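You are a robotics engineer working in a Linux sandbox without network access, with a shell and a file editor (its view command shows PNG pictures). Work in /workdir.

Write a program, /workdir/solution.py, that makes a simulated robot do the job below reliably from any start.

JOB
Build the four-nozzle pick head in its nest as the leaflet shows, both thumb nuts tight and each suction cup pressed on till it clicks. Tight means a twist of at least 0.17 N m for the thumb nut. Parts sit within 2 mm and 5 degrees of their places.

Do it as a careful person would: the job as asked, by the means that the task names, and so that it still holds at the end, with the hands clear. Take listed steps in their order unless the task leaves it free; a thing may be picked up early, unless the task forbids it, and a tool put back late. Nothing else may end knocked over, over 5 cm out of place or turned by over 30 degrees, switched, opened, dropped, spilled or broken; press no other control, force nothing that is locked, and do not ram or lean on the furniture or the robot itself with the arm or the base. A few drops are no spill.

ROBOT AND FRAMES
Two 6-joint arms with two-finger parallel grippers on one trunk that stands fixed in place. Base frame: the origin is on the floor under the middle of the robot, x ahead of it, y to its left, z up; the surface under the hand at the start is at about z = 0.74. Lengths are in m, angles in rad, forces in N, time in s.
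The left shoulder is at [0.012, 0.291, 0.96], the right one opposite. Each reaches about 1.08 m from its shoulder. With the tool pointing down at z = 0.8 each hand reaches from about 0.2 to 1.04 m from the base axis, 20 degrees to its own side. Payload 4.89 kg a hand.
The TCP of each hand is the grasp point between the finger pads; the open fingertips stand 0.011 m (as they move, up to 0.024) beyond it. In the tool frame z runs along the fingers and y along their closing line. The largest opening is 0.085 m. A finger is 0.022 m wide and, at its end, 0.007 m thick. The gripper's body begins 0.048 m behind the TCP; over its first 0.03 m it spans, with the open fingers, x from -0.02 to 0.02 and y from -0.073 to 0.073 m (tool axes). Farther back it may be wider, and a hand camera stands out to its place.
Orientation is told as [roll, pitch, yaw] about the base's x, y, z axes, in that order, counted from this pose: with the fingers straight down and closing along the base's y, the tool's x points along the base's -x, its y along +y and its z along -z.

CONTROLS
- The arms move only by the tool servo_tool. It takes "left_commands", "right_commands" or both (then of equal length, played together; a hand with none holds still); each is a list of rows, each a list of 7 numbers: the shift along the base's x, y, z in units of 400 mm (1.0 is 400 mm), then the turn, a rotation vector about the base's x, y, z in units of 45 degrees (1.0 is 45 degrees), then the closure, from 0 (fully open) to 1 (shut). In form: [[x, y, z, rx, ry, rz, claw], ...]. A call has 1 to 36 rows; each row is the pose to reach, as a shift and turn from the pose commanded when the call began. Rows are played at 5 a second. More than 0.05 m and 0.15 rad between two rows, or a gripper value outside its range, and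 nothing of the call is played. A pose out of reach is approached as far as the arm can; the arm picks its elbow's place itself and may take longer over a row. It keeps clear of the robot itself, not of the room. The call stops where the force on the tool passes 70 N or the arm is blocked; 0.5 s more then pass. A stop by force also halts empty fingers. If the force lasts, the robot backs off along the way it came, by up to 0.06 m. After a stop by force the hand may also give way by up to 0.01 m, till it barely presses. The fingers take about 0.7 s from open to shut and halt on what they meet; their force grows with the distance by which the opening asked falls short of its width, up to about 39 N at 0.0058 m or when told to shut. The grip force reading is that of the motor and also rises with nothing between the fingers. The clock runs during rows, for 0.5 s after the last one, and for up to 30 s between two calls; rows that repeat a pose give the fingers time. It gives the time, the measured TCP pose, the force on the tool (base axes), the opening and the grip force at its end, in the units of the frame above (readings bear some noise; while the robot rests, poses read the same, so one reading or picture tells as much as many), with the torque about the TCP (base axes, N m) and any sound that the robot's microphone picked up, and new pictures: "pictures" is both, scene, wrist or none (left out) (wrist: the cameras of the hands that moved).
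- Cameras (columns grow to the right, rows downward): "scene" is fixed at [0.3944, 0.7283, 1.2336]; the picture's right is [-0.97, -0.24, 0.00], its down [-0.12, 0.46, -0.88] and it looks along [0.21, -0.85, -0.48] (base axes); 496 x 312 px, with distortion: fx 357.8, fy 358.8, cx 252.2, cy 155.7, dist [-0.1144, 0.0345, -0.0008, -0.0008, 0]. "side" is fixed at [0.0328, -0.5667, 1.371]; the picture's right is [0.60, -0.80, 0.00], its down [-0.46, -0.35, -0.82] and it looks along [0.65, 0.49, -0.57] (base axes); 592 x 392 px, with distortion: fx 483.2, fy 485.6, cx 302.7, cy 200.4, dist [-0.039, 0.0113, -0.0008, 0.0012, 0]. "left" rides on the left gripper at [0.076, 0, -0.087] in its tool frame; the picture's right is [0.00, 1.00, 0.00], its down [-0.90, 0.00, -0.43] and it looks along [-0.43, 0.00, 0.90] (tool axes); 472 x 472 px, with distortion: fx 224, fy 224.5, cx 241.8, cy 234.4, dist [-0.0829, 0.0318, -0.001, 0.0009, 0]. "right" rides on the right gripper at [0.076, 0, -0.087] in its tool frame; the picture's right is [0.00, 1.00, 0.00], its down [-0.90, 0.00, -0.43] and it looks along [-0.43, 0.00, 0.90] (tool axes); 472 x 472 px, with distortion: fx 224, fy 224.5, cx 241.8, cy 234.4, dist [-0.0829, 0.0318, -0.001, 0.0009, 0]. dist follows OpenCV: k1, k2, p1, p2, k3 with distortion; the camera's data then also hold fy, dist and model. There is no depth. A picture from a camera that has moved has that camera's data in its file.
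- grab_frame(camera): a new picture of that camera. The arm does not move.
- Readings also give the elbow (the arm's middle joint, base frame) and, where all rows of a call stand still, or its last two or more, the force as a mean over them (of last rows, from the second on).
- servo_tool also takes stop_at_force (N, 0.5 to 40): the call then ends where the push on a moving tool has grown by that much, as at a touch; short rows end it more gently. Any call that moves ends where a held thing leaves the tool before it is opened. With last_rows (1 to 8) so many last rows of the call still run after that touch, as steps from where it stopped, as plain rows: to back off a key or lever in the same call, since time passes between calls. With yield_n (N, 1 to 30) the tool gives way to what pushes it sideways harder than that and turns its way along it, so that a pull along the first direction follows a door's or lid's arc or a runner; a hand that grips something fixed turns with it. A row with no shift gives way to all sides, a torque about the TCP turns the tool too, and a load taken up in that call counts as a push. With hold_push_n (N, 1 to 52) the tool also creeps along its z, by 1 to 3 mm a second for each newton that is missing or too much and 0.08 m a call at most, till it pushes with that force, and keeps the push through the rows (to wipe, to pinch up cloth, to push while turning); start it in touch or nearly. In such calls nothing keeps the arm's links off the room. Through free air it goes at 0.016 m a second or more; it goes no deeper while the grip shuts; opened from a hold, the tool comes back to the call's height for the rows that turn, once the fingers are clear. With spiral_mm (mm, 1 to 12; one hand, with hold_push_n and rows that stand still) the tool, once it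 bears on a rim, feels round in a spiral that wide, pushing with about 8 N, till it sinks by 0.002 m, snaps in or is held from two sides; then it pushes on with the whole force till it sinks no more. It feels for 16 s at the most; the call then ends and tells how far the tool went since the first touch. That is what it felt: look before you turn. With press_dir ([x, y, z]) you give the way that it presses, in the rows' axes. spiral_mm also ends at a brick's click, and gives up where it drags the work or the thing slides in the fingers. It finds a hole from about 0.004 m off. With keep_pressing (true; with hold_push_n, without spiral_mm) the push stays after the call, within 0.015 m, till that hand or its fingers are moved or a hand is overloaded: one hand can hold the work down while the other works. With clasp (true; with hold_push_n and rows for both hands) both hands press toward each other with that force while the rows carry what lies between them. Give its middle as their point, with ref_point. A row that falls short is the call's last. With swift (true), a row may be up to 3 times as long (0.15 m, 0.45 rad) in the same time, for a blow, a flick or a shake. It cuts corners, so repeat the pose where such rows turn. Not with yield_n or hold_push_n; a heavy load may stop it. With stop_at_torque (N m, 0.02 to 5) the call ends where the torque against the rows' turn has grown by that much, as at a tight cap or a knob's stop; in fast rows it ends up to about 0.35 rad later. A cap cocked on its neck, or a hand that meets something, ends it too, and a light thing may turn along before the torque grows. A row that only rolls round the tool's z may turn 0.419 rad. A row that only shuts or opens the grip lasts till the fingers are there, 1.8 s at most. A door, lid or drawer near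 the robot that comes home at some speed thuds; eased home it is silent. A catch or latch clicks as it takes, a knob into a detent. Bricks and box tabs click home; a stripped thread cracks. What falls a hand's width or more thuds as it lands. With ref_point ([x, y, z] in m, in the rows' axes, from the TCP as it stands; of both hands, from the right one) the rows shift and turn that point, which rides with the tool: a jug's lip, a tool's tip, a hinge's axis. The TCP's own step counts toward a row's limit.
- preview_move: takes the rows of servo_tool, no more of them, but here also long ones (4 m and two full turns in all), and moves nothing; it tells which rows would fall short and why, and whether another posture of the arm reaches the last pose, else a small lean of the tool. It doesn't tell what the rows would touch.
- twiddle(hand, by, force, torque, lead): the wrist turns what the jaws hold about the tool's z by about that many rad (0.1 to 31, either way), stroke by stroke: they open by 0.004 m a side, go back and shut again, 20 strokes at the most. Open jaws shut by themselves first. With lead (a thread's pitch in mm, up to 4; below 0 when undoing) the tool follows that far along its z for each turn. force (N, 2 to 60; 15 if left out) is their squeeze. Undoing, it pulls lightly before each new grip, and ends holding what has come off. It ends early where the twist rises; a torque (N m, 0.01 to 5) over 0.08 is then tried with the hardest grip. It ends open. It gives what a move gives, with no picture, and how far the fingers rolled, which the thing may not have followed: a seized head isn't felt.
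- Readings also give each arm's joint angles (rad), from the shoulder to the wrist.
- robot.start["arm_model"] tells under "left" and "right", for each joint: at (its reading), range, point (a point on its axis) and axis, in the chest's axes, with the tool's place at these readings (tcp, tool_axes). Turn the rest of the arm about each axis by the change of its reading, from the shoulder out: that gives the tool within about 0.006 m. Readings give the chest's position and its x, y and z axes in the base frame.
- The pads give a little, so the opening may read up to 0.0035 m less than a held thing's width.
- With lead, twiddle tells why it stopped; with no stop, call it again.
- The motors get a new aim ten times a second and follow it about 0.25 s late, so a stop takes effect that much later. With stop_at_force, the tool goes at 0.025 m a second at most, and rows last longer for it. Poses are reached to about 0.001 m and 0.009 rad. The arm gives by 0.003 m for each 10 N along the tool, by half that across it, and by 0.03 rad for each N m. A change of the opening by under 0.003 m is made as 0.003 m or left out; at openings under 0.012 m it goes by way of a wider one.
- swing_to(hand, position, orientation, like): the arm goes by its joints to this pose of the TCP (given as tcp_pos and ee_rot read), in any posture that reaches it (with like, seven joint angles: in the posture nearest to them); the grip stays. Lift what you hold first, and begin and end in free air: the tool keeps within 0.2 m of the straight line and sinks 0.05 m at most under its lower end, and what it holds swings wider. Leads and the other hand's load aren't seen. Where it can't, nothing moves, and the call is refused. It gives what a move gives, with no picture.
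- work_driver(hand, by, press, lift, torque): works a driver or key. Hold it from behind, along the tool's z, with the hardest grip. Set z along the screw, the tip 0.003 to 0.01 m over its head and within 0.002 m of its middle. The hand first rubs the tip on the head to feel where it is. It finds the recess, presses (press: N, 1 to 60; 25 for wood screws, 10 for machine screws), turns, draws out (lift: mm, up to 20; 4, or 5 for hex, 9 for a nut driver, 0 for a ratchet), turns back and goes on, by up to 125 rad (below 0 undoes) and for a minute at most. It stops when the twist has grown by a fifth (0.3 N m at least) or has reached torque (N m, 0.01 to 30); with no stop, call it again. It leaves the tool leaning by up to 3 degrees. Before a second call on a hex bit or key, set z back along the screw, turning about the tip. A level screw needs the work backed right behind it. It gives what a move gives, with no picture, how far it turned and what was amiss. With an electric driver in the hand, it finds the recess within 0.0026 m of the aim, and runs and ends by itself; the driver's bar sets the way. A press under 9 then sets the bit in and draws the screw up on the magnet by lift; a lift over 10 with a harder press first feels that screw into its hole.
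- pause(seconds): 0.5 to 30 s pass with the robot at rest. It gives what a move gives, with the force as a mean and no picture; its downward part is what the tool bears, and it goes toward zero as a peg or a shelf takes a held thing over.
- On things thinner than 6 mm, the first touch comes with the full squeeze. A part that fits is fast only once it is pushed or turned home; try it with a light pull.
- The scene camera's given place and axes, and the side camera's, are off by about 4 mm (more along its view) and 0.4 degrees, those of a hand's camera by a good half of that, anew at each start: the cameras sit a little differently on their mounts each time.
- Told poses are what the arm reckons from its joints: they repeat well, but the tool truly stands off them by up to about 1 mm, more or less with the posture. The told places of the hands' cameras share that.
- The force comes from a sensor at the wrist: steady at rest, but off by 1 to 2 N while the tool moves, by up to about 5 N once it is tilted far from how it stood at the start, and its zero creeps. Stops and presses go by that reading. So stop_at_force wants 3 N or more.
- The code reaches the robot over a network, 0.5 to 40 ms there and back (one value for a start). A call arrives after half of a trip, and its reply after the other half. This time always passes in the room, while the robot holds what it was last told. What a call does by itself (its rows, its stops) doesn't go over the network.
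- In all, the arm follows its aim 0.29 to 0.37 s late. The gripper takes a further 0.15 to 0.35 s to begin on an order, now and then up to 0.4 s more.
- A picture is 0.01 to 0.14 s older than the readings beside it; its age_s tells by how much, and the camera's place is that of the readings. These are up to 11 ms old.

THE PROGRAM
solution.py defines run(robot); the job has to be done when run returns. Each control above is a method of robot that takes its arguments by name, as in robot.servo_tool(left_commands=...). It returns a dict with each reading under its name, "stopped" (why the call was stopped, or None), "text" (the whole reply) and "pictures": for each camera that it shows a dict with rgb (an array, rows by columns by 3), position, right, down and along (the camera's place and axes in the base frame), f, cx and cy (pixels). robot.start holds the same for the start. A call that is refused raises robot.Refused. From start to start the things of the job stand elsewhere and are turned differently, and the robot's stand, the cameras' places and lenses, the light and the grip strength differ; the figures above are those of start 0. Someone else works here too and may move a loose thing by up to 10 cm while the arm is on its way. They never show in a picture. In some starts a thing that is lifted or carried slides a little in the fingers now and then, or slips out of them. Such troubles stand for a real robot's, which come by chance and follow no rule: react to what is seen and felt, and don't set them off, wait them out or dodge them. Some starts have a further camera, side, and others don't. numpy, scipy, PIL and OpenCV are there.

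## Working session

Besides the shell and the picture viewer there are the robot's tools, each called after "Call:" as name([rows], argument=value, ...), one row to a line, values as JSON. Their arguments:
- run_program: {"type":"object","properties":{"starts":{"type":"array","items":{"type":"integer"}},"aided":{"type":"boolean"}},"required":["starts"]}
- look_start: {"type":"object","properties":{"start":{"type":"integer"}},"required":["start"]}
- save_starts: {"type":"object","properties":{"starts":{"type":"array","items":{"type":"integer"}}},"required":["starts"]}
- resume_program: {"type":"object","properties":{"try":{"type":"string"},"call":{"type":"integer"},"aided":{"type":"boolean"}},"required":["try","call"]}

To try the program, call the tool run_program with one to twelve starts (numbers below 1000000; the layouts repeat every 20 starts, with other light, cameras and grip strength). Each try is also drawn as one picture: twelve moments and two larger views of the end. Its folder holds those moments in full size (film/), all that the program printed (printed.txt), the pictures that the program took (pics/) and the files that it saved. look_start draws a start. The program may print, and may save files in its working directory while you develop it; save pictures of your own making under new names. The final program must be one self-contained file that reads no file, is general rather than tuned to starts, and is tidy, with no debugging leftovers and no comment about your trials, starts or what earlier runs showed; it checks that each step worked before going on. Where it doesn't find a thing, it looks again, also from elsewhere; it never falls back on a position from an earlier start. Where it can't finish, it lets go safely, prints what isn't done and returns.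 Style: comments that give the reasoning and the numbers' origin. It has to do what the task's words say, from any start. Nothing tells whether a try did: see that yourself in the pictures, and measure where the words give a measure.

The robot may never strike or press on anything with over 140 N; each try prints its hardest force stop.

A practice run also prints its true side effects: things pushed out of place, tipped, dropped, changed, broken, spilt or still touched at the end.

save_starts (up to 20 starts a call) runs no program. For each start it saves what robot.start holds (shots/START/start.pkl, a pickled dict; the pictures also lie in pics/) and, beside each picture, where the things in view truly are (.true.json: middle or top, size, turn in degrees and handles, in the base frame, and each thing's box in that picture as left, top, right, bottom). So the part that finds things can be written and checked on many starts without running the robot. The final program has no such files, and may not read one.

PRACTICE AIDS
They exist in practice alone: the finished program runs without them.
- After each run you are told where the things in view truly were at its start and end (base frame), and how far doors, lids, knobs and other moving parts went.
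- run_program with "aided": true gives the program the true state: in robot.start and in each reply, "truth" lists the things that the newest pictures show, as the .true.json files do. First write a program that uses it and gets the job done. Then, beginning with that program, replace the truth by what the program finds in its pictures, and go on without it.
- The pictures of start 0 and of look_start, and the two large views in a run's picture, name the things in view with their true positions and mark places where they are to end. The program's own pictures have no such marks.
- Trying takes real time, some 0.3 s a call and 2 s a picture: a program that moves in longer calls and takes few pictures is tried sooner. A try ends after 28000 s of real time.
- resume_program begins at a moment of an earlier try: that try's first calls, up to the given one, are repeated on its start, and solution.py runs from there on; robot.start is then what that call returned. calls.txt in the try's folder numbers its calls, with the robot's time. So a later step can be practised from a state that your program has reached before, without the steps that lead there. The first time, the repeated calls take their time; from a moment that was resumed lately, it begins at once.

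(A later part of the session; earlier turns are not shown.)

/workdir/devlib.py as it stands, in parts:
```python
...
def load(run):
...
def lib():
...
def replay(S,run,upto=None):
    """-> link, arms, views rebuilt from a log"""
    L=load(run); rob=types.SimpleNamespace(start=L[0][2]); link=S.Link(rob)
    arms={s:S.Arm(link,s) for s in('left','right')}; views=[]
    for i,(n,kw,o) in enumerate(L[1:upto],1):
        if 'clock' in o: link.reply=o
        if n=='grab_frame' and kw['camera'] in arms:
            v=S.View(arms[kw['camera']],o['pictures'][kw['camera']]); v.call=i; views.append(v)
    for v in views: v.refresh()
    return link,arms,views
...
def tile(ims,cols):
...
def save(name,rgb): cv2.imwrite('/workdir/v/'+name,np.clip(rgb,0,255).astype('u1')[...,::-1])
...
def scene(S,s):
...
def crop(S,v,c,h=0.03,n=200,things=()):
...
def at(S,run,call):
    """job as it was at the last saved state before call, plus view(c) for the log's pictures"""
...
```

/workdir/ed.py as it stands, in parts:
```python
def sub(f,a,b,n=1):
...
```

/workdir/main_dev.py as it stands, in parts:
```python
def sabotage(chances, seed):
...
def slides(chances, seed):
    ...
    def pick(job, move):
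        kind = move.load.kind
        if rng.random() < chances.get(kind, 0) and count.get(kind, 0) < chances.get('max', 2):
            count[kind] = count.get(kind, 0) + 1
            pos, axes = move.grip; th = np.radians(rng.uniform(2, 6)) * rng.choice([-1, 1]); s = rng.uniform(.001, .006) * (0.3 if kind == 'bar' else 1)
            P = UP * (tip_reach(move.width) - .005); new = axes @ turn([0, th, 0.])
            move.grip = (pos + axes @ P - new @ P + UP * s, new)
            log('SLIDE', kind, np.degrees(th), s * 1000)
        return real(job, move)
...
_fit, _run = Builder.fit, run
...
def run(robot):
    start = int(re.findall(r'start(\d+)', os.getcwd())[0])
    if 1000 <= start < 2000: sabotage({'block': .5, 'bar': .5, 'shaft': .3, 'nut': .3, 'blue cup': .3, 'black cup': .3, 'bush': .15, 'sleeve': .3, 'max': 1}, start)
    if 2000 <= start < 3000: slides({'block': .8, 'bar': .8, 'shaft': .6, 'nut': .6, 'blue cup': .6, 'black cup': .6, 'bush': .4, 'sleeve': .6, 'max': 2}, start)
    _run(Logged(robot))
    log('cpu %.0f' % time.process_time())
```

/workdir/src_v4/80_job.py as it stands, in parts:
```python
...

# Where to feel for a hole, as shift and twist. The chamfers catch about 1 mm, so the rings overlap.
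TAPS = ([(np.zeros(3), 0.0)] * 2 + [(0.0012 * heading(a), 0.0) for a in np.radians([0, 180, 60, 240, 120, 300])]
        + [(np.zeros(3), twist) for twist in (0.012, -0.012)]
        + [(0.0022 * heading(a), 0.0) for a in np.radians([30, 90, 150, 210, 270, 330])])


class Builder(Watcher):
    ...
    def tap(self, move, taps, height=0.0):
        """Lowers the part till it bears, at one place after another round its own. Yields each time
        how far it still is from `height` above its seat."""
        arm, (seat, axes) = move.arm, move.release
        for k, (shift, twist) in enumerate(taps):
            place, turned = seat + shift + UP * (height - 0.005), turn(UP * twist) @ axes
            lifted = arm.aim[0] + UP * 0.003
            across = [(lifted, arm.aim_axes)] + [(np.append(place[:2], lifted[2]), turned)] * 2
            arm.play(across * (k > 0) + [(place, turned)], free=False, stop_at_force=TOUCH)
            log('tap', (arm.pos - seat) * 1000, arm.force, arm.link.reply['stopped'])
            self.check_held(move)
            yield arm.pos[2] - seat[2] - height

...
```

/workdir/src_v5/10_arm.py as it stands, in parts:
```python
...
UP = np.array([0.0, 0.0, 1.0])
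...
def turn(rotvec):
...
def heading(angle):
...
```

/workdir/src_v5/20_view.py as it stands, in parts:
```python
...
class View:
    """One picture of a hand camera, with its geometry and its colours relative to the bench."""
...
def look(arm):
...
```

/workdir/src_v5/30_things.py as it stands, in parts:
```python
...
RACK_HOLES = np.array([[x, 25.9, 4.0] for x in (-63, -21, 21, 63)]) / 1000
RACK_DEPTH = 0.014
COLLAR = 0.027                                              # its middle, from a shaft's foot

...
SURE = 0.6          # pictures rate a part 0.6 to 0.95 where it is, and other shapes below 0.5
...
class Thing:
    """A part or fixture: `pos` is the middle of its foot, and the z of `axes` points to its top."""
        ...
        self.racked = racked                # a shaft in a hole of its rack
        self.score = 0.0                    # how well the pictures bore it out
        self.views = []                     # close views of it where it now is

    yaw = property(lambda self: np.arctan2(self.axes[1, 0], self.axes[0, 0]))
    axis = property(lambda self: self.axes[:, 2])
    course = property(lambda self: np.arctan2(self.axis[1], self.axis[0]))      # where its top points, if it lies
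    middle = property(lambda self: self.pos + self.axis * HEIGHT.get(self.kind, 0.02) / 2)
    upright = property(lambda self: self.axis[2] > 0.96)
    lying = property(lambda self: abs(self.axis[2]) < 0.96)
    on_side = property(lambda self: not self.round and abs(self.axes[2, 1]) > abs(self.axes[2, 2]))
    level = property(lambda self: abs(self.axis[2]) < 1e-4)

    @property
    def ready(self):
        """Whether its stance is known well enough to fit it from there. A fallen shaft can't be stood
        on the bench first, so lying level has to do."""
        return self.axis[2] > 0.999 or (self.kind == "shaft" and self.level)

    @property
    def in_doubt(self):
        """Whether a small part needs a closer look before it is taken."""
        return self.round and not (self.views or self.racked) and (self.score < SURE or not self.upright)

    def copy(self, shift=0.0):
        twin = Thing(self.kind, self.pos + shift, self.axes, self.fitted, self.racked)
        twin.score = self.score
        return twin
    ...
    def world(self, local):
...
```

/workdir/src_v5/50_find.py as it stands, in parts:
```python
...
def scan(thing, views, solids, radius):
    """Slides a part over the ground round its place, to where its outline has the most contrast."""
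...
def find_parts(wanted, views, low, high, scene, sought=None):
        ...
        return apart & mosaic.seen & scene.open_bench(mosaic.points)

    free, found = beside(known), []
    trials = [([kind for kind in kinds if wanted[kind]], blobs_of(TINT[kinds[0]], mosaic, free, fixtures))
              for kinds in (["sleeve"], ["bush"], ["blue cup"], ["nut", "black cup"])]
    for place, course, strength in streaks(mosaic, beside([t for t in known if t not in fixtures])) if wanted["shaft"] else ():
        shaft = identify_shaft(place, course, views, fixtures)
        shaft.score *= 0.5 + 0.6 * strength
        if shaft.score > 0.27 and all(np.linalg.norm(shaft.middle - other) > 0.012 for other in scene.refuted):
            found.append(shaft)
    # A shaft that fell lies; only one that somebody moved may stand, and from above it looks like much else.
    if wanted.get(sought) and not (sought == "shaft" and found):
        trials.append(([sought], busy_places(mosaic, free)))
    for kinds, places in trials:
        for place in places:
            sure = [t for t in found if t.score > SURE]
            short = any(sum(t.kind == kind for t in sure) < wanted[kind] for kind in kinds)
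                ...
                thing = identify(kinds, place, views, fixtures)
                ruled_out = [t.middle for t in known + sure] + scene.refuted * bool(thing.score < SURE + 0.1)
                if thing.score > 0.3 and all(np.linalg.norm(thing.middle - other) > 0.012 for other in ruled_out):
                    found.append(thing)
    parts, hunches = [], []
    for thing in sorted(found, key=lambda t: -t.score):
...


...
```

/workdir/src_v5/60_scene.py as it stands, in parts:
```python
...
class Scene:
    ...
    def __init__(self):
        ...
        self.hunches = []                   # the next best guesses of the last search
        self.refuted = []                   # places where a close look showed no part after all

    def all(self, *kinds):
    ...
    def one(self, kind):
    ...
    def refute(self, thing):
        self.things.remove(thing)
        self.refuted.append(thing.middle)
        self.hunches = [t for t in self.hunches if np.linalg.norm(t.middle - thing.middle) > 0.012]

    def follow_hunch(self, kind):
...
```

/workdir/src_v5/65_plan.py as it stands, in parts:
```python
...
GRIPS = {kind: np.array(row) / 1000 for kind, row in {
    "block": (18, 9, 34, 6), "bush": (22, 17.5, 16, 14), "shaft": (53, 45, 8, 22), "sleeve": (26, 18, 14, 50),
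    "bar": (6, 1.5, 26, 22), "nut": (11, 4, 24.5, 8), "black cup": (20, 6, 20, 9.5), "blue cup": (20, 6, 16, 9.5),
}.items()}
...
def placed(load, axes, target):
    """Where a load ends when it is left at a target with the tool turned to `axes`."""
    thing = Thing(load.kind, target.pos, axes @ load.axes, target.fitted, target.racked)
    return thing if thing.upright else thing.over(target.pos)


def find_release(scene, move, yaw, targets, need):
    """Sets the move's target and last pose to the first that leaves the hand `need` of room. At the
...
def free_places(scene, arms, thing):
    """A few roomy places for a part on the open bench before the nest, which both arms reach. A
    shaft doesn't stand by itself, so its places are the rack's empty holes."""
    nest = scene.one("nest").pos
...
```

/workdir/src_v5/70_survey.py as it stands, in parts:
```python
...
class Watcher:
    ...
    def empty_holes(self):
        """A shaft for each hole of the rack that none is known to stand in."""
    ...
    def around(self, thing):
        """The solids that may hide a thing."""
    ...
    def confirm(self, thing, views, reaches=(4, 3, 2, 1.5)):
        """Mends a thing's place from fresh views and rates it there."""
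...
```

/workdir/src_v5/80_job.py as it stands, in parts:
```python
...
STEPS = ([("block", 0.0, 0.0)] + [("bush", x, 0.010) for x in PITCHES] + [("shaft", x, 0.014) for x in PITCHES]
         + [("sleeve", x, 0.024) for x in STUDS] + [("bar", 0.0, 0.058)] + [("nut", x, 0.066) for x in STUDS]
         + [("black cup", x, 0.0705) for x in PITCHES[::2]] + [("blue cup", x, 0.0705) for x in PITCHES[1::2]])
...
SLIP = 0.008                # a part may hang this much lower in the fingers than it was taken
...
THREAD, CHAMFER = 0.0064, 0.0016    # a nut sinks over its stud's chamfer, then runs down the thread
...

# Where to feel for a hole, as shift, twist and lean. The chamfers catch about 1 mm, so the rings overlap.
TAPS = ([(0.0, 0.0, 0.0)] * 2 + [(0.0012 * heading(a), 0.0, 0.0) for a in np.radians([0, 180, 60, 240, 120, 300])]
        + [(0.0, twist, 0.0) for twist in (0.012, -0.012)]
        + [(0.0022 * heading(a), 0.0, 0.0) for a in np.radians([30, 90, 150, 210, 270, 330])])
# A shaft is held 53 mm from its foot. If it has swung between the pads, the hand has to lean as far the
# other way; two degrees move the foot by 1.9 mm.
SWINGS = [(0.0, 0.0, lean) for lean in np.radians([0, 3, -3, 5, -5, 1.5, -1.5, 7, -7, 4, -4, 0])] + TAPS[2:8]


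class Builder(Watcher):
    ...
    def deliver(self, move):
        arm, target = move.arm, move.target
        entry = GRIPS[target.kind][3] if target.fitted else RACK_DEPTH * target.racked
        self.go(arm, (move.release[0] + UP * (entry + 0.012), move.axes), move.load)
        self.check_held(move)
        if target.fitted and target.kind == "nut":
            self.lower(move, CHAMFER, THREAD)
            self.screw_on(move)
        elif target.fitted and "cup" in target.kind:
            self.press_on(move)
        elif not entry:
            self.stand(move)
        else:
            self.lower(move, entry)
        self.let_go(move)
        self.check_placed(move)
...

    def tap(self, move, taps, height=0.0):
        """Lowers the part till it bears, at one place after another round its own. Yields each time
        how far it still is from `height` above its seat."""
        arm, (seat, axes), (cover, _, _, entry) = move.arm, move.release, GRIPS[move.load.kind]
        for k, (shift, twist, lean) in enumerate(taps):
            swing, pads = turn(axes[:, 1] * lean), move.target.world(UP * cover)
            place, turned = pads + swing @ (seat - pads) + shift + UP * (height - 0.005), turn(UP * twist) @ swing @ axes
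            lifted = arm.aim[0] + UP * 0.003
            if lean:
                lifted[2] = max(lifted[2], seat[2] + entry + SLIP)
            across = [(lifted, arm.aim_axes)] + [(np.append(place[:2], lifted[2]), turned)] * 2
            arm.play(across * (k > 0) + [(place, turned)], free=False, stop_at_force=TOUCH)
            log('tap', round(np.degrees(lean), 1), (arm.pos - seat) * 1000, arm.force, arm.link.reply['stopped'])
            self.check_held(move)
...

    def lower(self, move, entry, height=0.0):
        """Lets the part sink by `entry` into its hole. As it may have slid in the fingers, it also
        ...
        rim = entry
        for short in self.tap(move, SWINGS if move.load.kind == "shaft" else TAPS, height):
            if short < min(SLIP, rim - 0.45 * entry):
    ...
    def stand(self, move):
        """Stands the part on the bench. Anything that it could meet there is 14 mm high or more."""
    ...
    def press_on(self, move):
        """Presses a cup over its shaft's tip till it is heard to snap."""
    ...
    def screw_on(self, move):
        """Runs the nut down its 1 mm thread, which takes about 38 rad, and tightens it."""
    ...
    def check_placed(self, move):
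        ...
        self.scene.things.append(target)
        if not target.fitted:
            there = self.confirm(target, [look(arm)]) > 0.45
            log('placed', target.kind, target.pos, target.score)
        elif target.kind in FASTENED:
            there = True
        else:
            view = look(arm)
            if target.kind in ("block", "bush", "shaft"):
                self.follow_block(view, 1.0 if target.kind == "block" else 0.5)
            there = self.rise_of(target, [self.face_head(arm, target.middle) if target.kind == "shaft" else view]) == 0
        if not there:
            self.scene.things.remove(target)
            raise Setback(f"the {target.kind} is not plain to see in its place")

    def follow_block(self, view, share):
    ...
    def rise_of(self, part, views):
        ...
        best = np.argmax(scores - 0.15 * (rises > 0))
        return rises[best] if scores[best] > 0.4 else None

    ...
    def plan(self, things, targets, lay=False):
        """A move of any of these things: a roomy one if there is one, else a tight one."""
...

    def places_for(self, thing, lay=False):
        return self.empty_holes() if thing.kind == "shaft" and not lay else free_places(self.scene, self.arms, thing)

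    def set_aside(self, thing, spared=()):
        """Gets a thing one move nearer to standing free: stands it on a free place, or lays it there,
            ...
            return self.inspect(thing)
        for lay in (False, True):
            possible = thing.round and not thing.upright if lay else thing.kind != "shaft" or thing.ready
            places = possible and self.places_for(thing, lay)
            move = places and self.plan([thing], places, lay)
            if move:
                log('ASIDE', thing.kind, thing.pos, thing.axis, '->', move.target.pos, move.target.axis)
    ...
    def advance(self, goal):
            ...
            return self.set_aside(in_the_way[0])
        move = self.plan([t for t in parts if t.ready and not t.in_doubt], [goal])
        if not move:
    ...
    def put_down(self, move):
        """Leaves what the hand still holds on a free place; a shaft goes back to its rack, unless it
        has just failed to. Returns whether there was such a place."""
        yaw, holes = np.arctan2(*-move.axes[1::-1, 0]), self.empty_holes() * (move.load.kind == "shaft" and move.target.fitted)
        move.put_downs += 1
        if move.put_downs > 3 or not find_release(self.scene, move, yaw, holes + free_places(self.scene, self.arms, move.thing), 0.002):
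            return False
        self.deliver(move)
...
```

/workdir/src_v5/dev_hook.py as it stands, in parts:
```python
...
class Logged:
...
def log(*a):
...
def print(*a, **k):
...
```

Call:
resume_program(try="020_start2005", call=114)

```text
start 2005: the program ran to its end; ended at 314 s after 88 calls; force stops 0; side effects: none; picture: runs/021_start2005/film.png
truly, at the start (base frame, m): manifold block middle [0.828, -0.111, 0.777], turned 82.0 degrees; guide bush middle [0.592, -0.035, 0.753], turned 33.0 degrees; nozzle shaft middle [0.684, 0.166, 0.777], turned -119.0 degrees; guide bush middle [0.534, -0.097, 0.753], turned 63.0 degrees; nozzle shaft middle [0.663, 0.13, 0.777], turned -119.0 degrees; guide bush middle [0.703, -0.084, 0.763], turned 135.0 degrees; nozzle shaft middle [0.643, 0.093, 0.777], turned -119.0 degrees; guide bush middle [0.859, 0.089, 0.753], turned 98.0 degrees; nozzle shaft middle [0.622, 0.056, 0.777], turned -119.0 degrees; spacer sleeve middle [0.57, -0.297, 0.757], turned 21.0 degrees; spacer sleeve middle [0.489, -0.286, 0.747], turned -82.0 degrees; keeper bar middle [0.521, -0.287, 0.744], turned -84.0 degrees; suction cup middle [0.577, -0.088, 0.751], turned 137.0 degrees; suction cup middle [0.617, -0.254, 0.751], turned 39.0 degrees; suction cup middle [0.841, 0.038, 0.751], turned -129.0 degrees; suction cup middle [0.705, -0.264, 0.76], turned 123.0 degrees
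truly, at the end (base frame, m): manifold block middle [0.705, -0.06, 0.787], turned 90.0 degrees; guide bush middle [0.705, -0.021, 0.773], turned 33.0 degrees; nozzle shaft middle [0.48, 0.002, 0.773], turned -119.0 degrees; guide bush middle [0.705, -0.047, 0.773], turned 62.0 degrees; nozzle shaft middle [0.481, 0.091, 0.773], turned -119.0 degrees; guide bush middle [0.705, -0.073, 0.773], turned 135.0 degrees; nozzle shaft middle [0.48, 0.176, 0.773], turned -119.0 degrees; guide bush middle [0.705, -0.099, 0.773], turned 99.0 degrees; nozzle shaft middle [0.48, 0.265, 0.773], turned -119.0 degrees; spacer sleeve middle [0.57, -0.297, 0.757], turned 21.0 degrees; spacer sleeve middle [0.489, -0.286, 0.747], turned -82.0 degrees; keeper bar middle [0.521, -0.287, 0.744], turned -84.0 degrees; suction cup middle [0.577, -0.088, 0.751], turned 137.0 degrees; suction cup middle [0.617, -0.254, 0.751], turned 39.0 degrees; suction cup middle [0.841, 0.038, 0.751], turned -129.0 degrees; suction cup middle [0.705, -0.264, 0.76], turned 123.0 degrees
done
```

```bash
cd /workdir && cat runs/021_start2005/dev.txt | cut -c1-150; python3 - <<'EOF'
from devlib import *
L=load('021_start2005'); ims=[]
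for c,(n,kw,o) in enumerate(L):
    if n=='grab_frame' and kw['camera']=='right':
        im=np.ascontiguousarray(o['pictures']['right']['rgb'])[170:290,190:290]; im=cv2.resize(im,None,fx=2.6,fy=2.6,interpolation=cv2.INTER_CUBIC)
        cv2.putText(im,str(c),(4,20),0,0.7,(255,255,0),2); ims.append(im)
save('a.png',tile(ims,6))
EOF
```

```text
#117 1s hover shaft left [0 0 0] 0.679
#119 1s grip shaft [-0.387 -0.069 -0.178] 8.1
#120 1s pose [0.596 -0.057 0.875] True left
#124 1s tap 3 0.001 [-0.135 -0.074 23.58] [0.3 -1.1 0.7] 196
#127 1s tap 3 0.001 [-0.035 -0.374 23.08] [-0.3 -0.7 0.4] 199
#139 1s hover shaft left [0 0 0] 0.532
#141 1s grip shaft [-0.358 -0.272 0.122] 8.1
#142 1s pose [0.596 -0.057 0.875] True left
#146 1s tap 3 0.03 [-0.135 0.045 24.29] [0.1 -0.8 -0.5] 229
#149 1s tap 3 0.03 [0.165 -0.655 3.088] [0 -0.5 1.6] 232
#161 2s hover shaft left [0 0 0] 0.494
#163 2s grip shaft [0.372 -0.201 -0.031] 8.1
#164 2s pose [0.596 -0.057 0.875] True left
#168 2s tap -5 0.001 [0.165 0.17 25.01] [0.3 -0.4 1.4] 263
#171 2s tap -5 0.001 [0.165 -0.03 25.01] [-0.2 -0.3 0.8] 266
#183 2s hover shaft left [0 0 0] 0.558
#185 2s grip shaft [0.102 -0.105 -0.131] 8.1
#186 2s pose [0.596 -0.057 0.875] True left
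#190 2s tap -5 0.03 [0.465 0.282 24.92] [0.3 -0.3 1.6] 297
#193 2s tap -5 0.03 [-0.235 -0.518 24.82] [0.1 0 2] 299
#202 2s PRINT done
```

View /workdir/v/a.png

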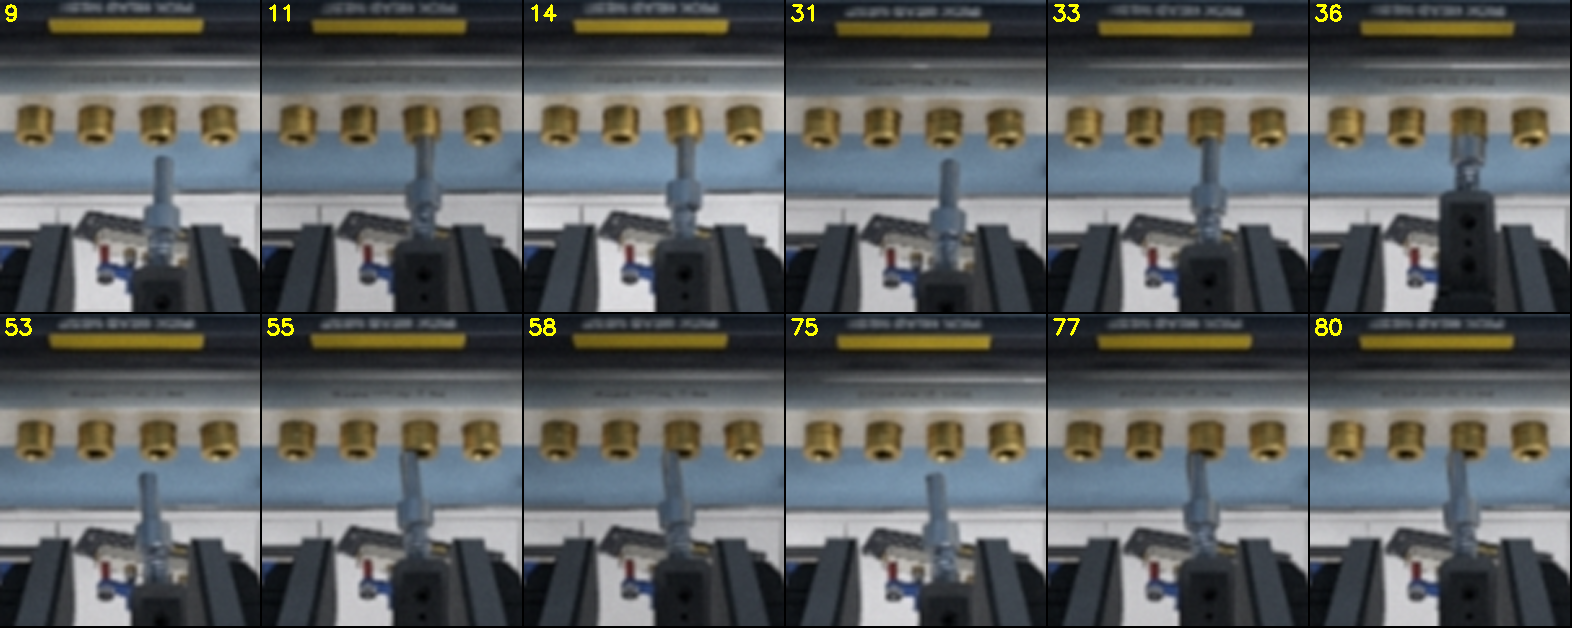

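```bash
cd /workdir && for k in block bush sleeve bar nut; do echo "== $k"; grep -h "seated $k" runs/019*/dev.txt runs/020*/dev.txt runs/015*/dev.txt runs/016*/dev.txt | sed 's/.*\[//' | awk '{print $1}' | sort | uniq -c | awk '{printf "%s x%s; ", $2, $1}'; echo; done; grep -n -B6 -A8 "nut is not plain" runs/020_start2008/dev.txt | cut -c1-170;  grep -n -B4 -A6 "nut is not where" runs/020_start107/dev.txt runs/020_start1115/dev.txt | cut -c1-190; grep -h "hover nut" runs/0{15,16,19,20}*/dev.txt | awk '{print $NF}' | sort -n | tr '\n' ' '
```

```text
== block
0.3 x1; 0.53 x1; 0.69 x1; 0.9 x2; 0.92 x4; 0.93 x4; 0.94 x5; 0.95 x9; 0.96 x1; 0.97 x3; 
== bush
0 x2; 0.31 x1; 0.33 x2; 0.34 x1; 0.36 x1; 0.37 x1; 0.38 x2; 0.39 x1; 0.43 x1; 0.44 x1; 0.47 x1; 0.49 x1; 0.53 x1; 0.54 x1; 0.55 x1; 0.57 x1; 0.66 x2; 0.68 x2; 0.69 x2; 0.7 x1; 0.71 x1; 0.73 x1; 0.74 x2; 0.75 x1; 0.76 x2; 0.77 x2; 0.78 x2; 0.79 x5; 0.8 x10; 0.81 x9; 0.82 x8; 0.83 x14; 0.84 x17; 0.85 x7; 0.86 x4; 0.87 x9; 0.88 x4; 0.89 x4; 0.9 x1; 0.91 x1; 
== sleeve
0.28 x1; 0.52 x1; 0.54 x1; 0.58 x1; 0.59 x1; 0.61 x1; 0.69 x2; 0.7 x2; 0.72 x1; 0.73 x1; 0.75 x4; 0.76 x2; 0.77 x1; 0.79 x3; 0.8 x2; 0.81 x1; 0.82 x1; 0.84 x3; 0.85 x5; 0.86 x2; 0.89 x1; 
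== bar
0.53 x1; 0.54 x1; 0.56 x1; 0.58 x1; 0.6 x1; 0.61 x1; 0.62 x1; 0.63 x1; 0.64 x1; 0.67 x1; 0.68 x2; 0.69 x1; 0.7 x1; 0.72 x2; 0.75 x2; 
== nut
0 x3; 
3-#54 33s stock nes 0.66 rac 0.98 sha 0.92 blo 0.96 bar 0.88 sha 0.78 sha 0.73 sha 0.73 sha 0.69 bla 0.97 nut 0.95 sle 0.93 blu 0.92 sle 0.92 blu 0.91 bla 0.88 bus 0.88 b
4-#54 33s ASIDE nut [0.661 0.041 0.753] [-0.325 0.259 0.91] -> [0.445 0.15 0.74] [0 -0 1]
5-#57 33s hover nut left [0.04 -0.026 0] 0.37
6-#59 33s grip nut [-0.312 -0.168 0.359] 24.8
7-#61 33s tap 0 [-0.445 -0.158 3.218] [0.1 0 1.7] stopped in row 1 (left hand): touch
8-#64 33s placed nut [0.446 0.148 0.74] 0.188
9:#64 33s PRINT the nut is not plain to see in its place; trying again
10-#72 34s SLIDE block -5.39 2.27
11-#75 34s hover block left [-0.044 0.547 0] 0.966
12-#77 34s grip block [0.228 -0.83 0.187] 34
13-#79 34s tap 0 [-0.176 -0.691 9.375] [0.7 -0.8 -3.9] stopped in row 1 (left hand): touch
14-#80 34s tap 0 [0.524 0.709 9.275] [0 -0.5 -3.9] stopped in row 4 (left hand): touch
15-#81 34s tap 0 [1.124 -0.491 9.875] [-0.5 -0.6 -3.6] stopped in row 4 (left hand): touch
16-#82 34s tap 0 [-0.376 0.709 5.575] [2.3 -0.3 -4] stopped in row 4 (left hand): touch
17-#85 34s follow [-0.152 0.166 0]
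runs/020_start107/dev.txt-70-#177 16s tap 0 [-0.106 -0.099 0.5] [-0.1 -0.1 1.8] stopped in row 1 (left hand): touch
runs/020_start107/dev.txt-71-#180 16s seated bar [0.72 0.57 0.46 0.45 0.41 0.31 0.22 0.17 0.14 0.19]
runs/020_start107/dev.txt-72-#180 16s ==== STEP 12 nut 180
runs/020_start107/dev.txt-73-#183 16s hover nut left [0 0 0] 0
runs/020_start107/dev.txt:74:#183 16s PRINT the nut is not where it was; trying again
runs/020_start107/dev.txt-75-#194 17s hover nut left [0.164 -0.212 0] 0.916
runs/020_start107/dev.txt-76-#196 17s grip nut [-0.509 0.103 0.307] 24.8
runs/020_start107/dev.txt-77-#198 17s tap 0 [0.149 -0.231 6.4] [0.1 0.1 1.3] stopped in row 1 (left hand): touch
runs/020_start107/dev.txt-78-#199 17s twiddle [606.3 116.4 849] 0.0376 fingers rolled: 17.104 / strokes: 6
runs/020_start107/dev.txt-79-#201 17s twiddle [604.8 115.3 847.5] 0.0376 fingers rolled: 15.708 / strokes: 6
runs/020_start107/dev.txt-80-#203 17s twiddle [604.9 116.1 849.6] 0.0372 fingers rolled: 5.271 / strokes: 4 / stopped: the twist at the wrist rose to the torque asked for
--
runs/020_start1115/dev.txt-103-#304 67s ==== STEP 13 nut 304
runs/020_start1115/dev.txt-104-#308 67s inspect nut [0.568 0.021 0.749] [-0.772 -0.016 0.635] 0.931
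runs/020_start1115/dev.txt-105-#308 68s ASIDE nut [0.568 0.021 0.749] [-0.772 -0.016 0.635] -> [0.49 0.015 0.74] [0 -0 1]
runs/020_start1115/dev.txt-106-#311 68s hover nut right [-0.027 -0.009 0] 0.257
runs/020_start1115/dev.txt:107:#311 68s PRINT the nut is not where it was; trying again
runs/020_start1115/dev.txt-108-#319 68s ASIDE nut [0.569 0.021 0.749] [-0.772 -0.01 0.635] -> [0.49 0.015 0.74] [0 0 1]
runs/020_start1115/dev.txt-109-#322 68s hover nut right [-0.256 0.093 0] 0.257
runs/020_start1115/dev.txt-110-#324 68s grip nut [0.152 -0.108 -0.091] 24.8
runs/020_start1115/dev.txt-111-#327 68s SABOTAGE nut 5 14 [0.535 0.019 0.784]
runs/020_start1115/dev.txt-112-#328 68s PRINT sabotage; trying again
runs/020_start1115/dev.txt-113-#340 69s hover nut right [0.081 0.105 0] 0.83
0 0 0 0.207 0.236 0.257 0.257 0.268 0.281 0.289 0.306 0.37 0.393 0.395 0.467 0.47 0.495 0.515 0.546 0.579 0.59 0.62 0.623 0.647 0.67 0.674 0.704 0.79 0.802 0.805 0.83 0.848 0.849 0.85 0.858 0.861 0.867 0.871 0.874 0.876 0.877 0.878 0.878 0.885 0.885 0.89 0.9 0.904 0.906 0.909 0.913 0.916 0.919 0.919 0.923 0.924 0.927 0.928 0.93 0.937 0.938 0.94 0.947 0.948 0.948 0.948 0.951 0.952 0.952 0.956 0.958 0.958 0.959 0.961 0.969 
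```

```bash
cd /workdir && cat > t42.py <<'EOF'
from devlib import *
S=lib(); job,views,L0=at(S,'020_start2005',114); del L0
L=load('021_start2005'); ims=[]; k=0
for c,(n,kw,o) in enumerate(L):
    if n=='grab_frame' and kw['camera']=='left' and L[c-1][2]['left_tcp_pos'][0]<0.5:
        job.link.reply=L[c-1][2]; v=S.View(job.arms[0],o['pictures']['left'])
        spot=np.array([0.48,0.09*k,S.BENCH]); k+=1
        t=S.Thing('shaft',spot); a=job.confirm(t,[v]); t2=S.scan(S.Thing('shaft',spot),[v],np.zeros((0,7)),0.009); p=t2.pos.copy(); b=job.confirm(t2,[v])
        print(c,t.pos,round(a,2),'| scan',p,t2.pos,round(b,2)); ims.append(crop(S,v,t2.middle,0.045,360,[t2]))
save('a.png',tile(ims,4))
EOF
python3 t42.py
```

```text
22 [0.4802 0.0029 0.74  ] 0.67 | scan [0.48  0.003 0.74 ] [0.4802 0.003  0.74  ] 0.65
44 [0.4806 0.0913 0.74  ] 0.47 | scan [0.48   0.0915 0.74  ] [0.4806 0.0913 0.74  ] 0.47
66 [0.4801 0.1775 0.74  ] 0.57 | scan [0.48   0.1755 0.74  ] [0.48   0.1758 0.74  ] 0.72
88 [0.4799 0.2652 0.74  ] 0.76 | scan [0.48   0.2655 0.74  ] [0.4799 0.2651 0.74  ] 0.77
```

View /workdir/v/a.png

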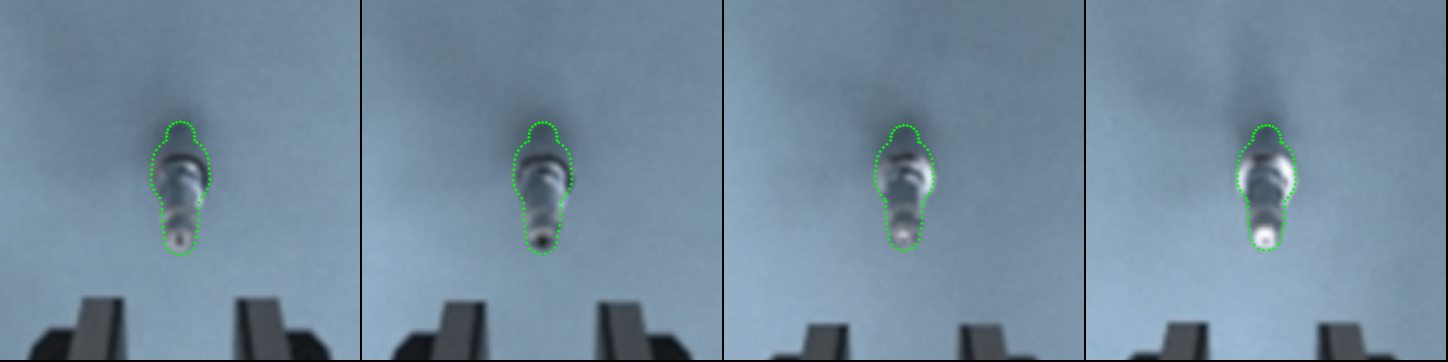

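```bash
cd /workdir && cat > e1.py <<'EOF'
from ed import sub
sub('80_job.py','''# Where to feel for a hole, as shift, twist and lean. The chamfers catch about 1 mm, so the rings overlap.
TAPS = ([(0.0, 0.0, 0.0)] * 2 + [(0.0012 * heading(a), 0.0, 0.0) for a in np.radians([0, 180, 60, 240, 120, 300])]
        + [(0.0, twist, 0.0) for twist in (0.012, -0.012)]
        + [(0.0022 * heading(a), 0.0, 0.0) for a in np.radians([30, 90, 150, 210, 270, 330])])
# A shaft is held 53 mm from its foot. If it has swung between the pads, the hand has to lean as far the
# other way; two degrees move the foot by 1.9 mm.
SWINGS = [(0.0, 0.0, lean) for lean in np.radians([0, 3, -3, 5, -5, 1.5, -1.5, 7, -7, 4, -4, 0])] + TAPS[2:8]
''','''# Where to feel for a hole, as shift and twist. The chamfers catch about 1 mm, so the rings overlap.
TAPS = ([(0.0, 0.0)] * 2 + [(0.0012 * heading(a), 0.0) for a in np.radians([0, 180, 60, 240, 120, 300])]
        + [(0.0, twist) for twist in (0.012, -0.012)]
        + [(0.0022 * heading(a), 0.0) for a in np.radians([30, 90, 150, 210, 270, 330])])
''')
sub('80_job.py','''        entry = GRIPS[target.kind][3] if target.fitted else RACK_DEPTH * target.racked
''','''        entry = GRIPS[target.kind][3] * target.fitted
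''')
sub('80_job.py','''        if target.fitted and target.kind == "nut":
            self.lower(move, CHAMFER, THREAD)
            self.screw_on(move)
        elif target.fitted and "cup" in target.kind:
            self.press_on(move)
        elif not entry:
            self.stand(move)
        else:
            self.lower(move, entry)
''','''        if not target.fitted:
            self.stand(move)
        elif target.kind == "nut":
            self.lower(move, TAPS, CHAMFER, THREAD)
            self.screw_on(move)
        elif "cup" in target.kind:
            self.press_on(move)
        elif target.kind == "shaft":
            # Held 53 mm from its foot, a shaft only misses if it has swung between the pads, and feeling
            # round would swing it off the bush. Stood on the bench it rights itself and is taken anew.
            self.lower(move, TAPS[:2 if move.thing.racked else 8], entry)
        else:
            self.lower(move, TAPS, entry)
''')
sub('80_job.py','''        arm, (seat, axes), (cover, _, _, entry) = move.arm, move.release, GRIPS[move.load.kind]
        for k, (shift, twist, lean) in enumerate(taps):
            swing, pads = turn(axes[:, 1] * lean), move.target.world(UP * cover)
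            place, turned = pads + swing @ (seat - pads) + shift + UP * (height - 0.005), turn(UP * twist) @ swing @ axes
            lifted = arm.aim[0] + UP * 0.003
            if lean:
                lifted[2] = max(lifted[2], seat[2] + entry + SLIP)
''','''        arm, (seat, axes) = move.arm, move.release
        for k, (shift, twist) in enumerate(taps):
            place, turned = seat + shift + UP * (height - 0.005), turn(UP * twist) @ axes
            lifted = arm.aim[0] + UP * 0.003
''')
sub('80_job.py',"log('tap', round(np.degrees(lean), 1), (arm.pos","log('tap', (arm.pos")
sub('80_job.py','''    def lower(self, move, entry, height=0.0):''','''    def lower(self, move, taps, entry, height=0.0):''')
sub('80_job.py','''        for short in self.tap(move, SWINGS if move.load.kind == "shaft" else TAPS, height):''','''        for short in self.tap(move, taps, height):''')
sub('80_job.py','''            there = self.confirm(target, [look(arm)]) > 0.45
''','''            # It stands off its place by as much as it had slid along the pads.
            views = [look(arm)]
            there = self.confirm(scan(target, views, self.around(target), 0.009), views) > 0.4
''')
sub('80_job.py','''        return rises[best] if scores[best] > 0.4 else None''','''        return rises[best] if scores[best] > 0.48 else None''')
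sub('80_job.py','''    def places_for(self, thing, lay=False):
        return self.empty_holes() if thing.kind == "shaft" and not lay else free_places(self.scene, self.arms, thing)

''','')
sub('80_job.py','''        for lay in (False, True):
            possible = thing.round and not thing.upright if lay else thing.kind != "shaft" or thing.ready
            places = possible and self.places_for(thing, lay)
            move = places and self.plan([thing], places, lay)
''','''        places = free_places(self.scene, self.arms, thing)
        for lay in (False, True) if thing.round and not thing.upright else (False,):
            move = places and self.plan([thing], places, lay)
''')
sub('80_job.py','''        """Leaves what the hand still holds on a free place; a shaft goes back to its rack, unless it
        has just failed to. Returns whether there was such a place."""
        yaw, holes = np.arctan2(*-move.axes[1::-1, 0]), self.empty_holes() * (move.load.kind == "shaft" and move.target.fitted)
        move.put_downs += 1
        if move.put_downs > 3 or not find_release(self.scene, move, yaw, holes + free_places(self.scene, self.arms, move.thing), 0.002):
''','''        """Leaves what the hand still holds on a free place. Returns whether there was one."""
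        yaw, places = np.arctan2(*-move.axes[1::-1, 0]), free_places(self.scene, self.arms, move.thing)
        move.put_downs += 1
        if move.put_downs > 3 or not find_release(self.scene, move, yaw, places, 0.002):
''')
sub('80_job.py','if t.ready and not t.in_doubt]','if t.standing and not t.in_doubt]')
sub('30_things.py','''
    @property
    def ready(self):
        """Whether its stance is known well enough to fit it from there. A fallen shaft can't be stood
        on the bench first, so lying level has to do."""
        return self.axis[2] > 0.999 or (self.kind == "shaft" and self.level)
''','')
sub('30_things.py','''    upright = property(lambda self: self.axis[2] > 0.96)
''','''    standing = property(lambda self: self.axis[2] > 0.999)      # squarely enough to be fitted from there
    upright = property(lambda self: self.axis[2] > 0.96)
''')
sub('30_things.py','RACK_DEPTH = 0.014\n','')
sub('65_plan.py','target.fitted, target.racked)','target.fitted)')
sub('65_plan.py','''    """A few roomy places for a part on the open bench before the nest, which both arms reach. A
    shaft doesn't stand by itself, so its places are the rack's empty holes."""''','''    """A few roomy places for a part on the open bench before the nest, which both arms reach."""''')
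sub('60_scene.py','''        self.refuted = []                   # places where a close look showed no part after all''','''        self.refuted = []                   # guesses that a close look or the fingers have disproved''')
sub('60_scene.py','''        self.refuted.append(thing.middle)
        self.hunches = [t for t in self.hunches if np.linalg.norm(t.middle - thing.middle) > 0.012]
''','''        self.refuted.append(thing)
        self.hunches = [t for t in self.hunches if not self.is_refuted(t)]

    def is_refuted(self, thing):
        return any(t.lying == thing.lying and np.linalg.norm(t.middle - thing.middle) < 0.012 for t in self.refuted)
''')
sub('50_find.py','''        if shaft.score > 0.27 and all(np.linalg.norm(shaft.middle - other) > 0.012 for other in scene.refuted):''','''        if shaft.score > 0.27 and not scene.is_refuted(shaft):''')
sub('50_find.py','''                ruled_out = [t.middle for t in known + sure] + scene.refuted * bool(thing.score < SURE + 0.1)
                if thing.score > 0.3 and all(np.linalg.norm(thing.middle - other) > 0.012 for other in ruled_out):
''','''                enough = SURE + 0.1 if scene.is_refuted(thing) else 0.3
                if thing.score > enough and all(np.linalg.norm(thing.middle - t.middle) > 0.012 for t in known + sure):
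''')
sub('50_find.py','''    # A shaft that fell lies; only one that somebody moved may stand, and from above it looks like much else.''','''    # A shaft that fell most likely lies, and from above a standing one looks like much else.''')
EOF
python3 e1.py && grep -n "racked\|refuted\|\.level\|empty_holes" src/[0-9]*.py | cut -c1-170
```

```text
src/30_things.py:104:    def __init__(self, kind, pos, axes=np.eye(3), fitted=False, racked=False):
src/30_things.py:108:        self.racked = racked                # a shaft in a hole of its rack
src/30_things.py:125:        return self.round and not (self.views or self.racked) and (self.score < SURE or not self.upright)
src/30_things.py:128:        twin = Thing(self.kind, self.pos + shift, self.axes, self.fitted, self.racked)
src/50_find.py:240:    return max(shafts, key=lambda t: judge(t, views, solids).score + 0.06 * t.level
src/50_find.py:303:        if shaft.score > 0.27 and not scene.is_refuted(shaft):
src/50_find.py:314:                enough = SURE + 0.1 if scene.is_refuted(thing) else 0.3
src/60_scene.py:30:        self.refuted = []                   # guesses that a close look or the fingers have disproved
src/60_scene.py:47:        self.refuted.append(thing)
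src/60_scene.py:48:        self.hunches = [t for t in self.hunches if not self.is_refuted(t)]
src/60_scene.py:50:    def is_refuted(self, thing):
src/60_scene.py:51:        return any(t.lying == thing.lying and np.linalg.norm(t.middle - thing.middle) < 0.012 for t in self.refuted)
src/65_plan.py:165:    fixed = scene.solids(thing.middle, 0.4, [thing] + [t for t in scene.loose(*ROUND) if not t.racked])
src/70_survey.py:87:        scene.things += self.empty_holes()
src/70_survey.py:127:        for shaft in self.empty_holes():
src/70_survey.py:135:    def empty_holes(self):
src/70_survey.py:137:        holes = [Thing("shaft", rack.world(hole), racked=True) for rack in self.scene.all("shaft rack") for hole in RACK_HOLES]
src/70_survey.py:149:        if not thing.racked:
src/80_job.py:99:            self.lower(move, TAPS[:2 if move.thing.racked else 8], entry)
src/80_job.py:267:                if t is not thing and t not in spared and not t.racked]
```

```bash
cd /workdir && python3 - <<'EOF'
from ed import sub
sub('80_job.py','scores[best] > 0.48','scores[best] > 0.45')
sub('./main_dev.py',"th = np.radians(rng.uniform(2, 6))","th = np.radians(rng.uniform(2, chances.get('lean', 6)))")
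sub('./main_dev.py',"    _run(Logged(robot))","""    if 3000 <= start < 4000:
        slides({'shaft': .6, 'max': 3, 'lean': 10}, start); sabotage({'shaft': .2, 'max': 1}, start + 1); del STEPS[9:]
    _run(Logged(robot))""")
EOF
./build.sh main_dev.py
```

```text
(no output)
```

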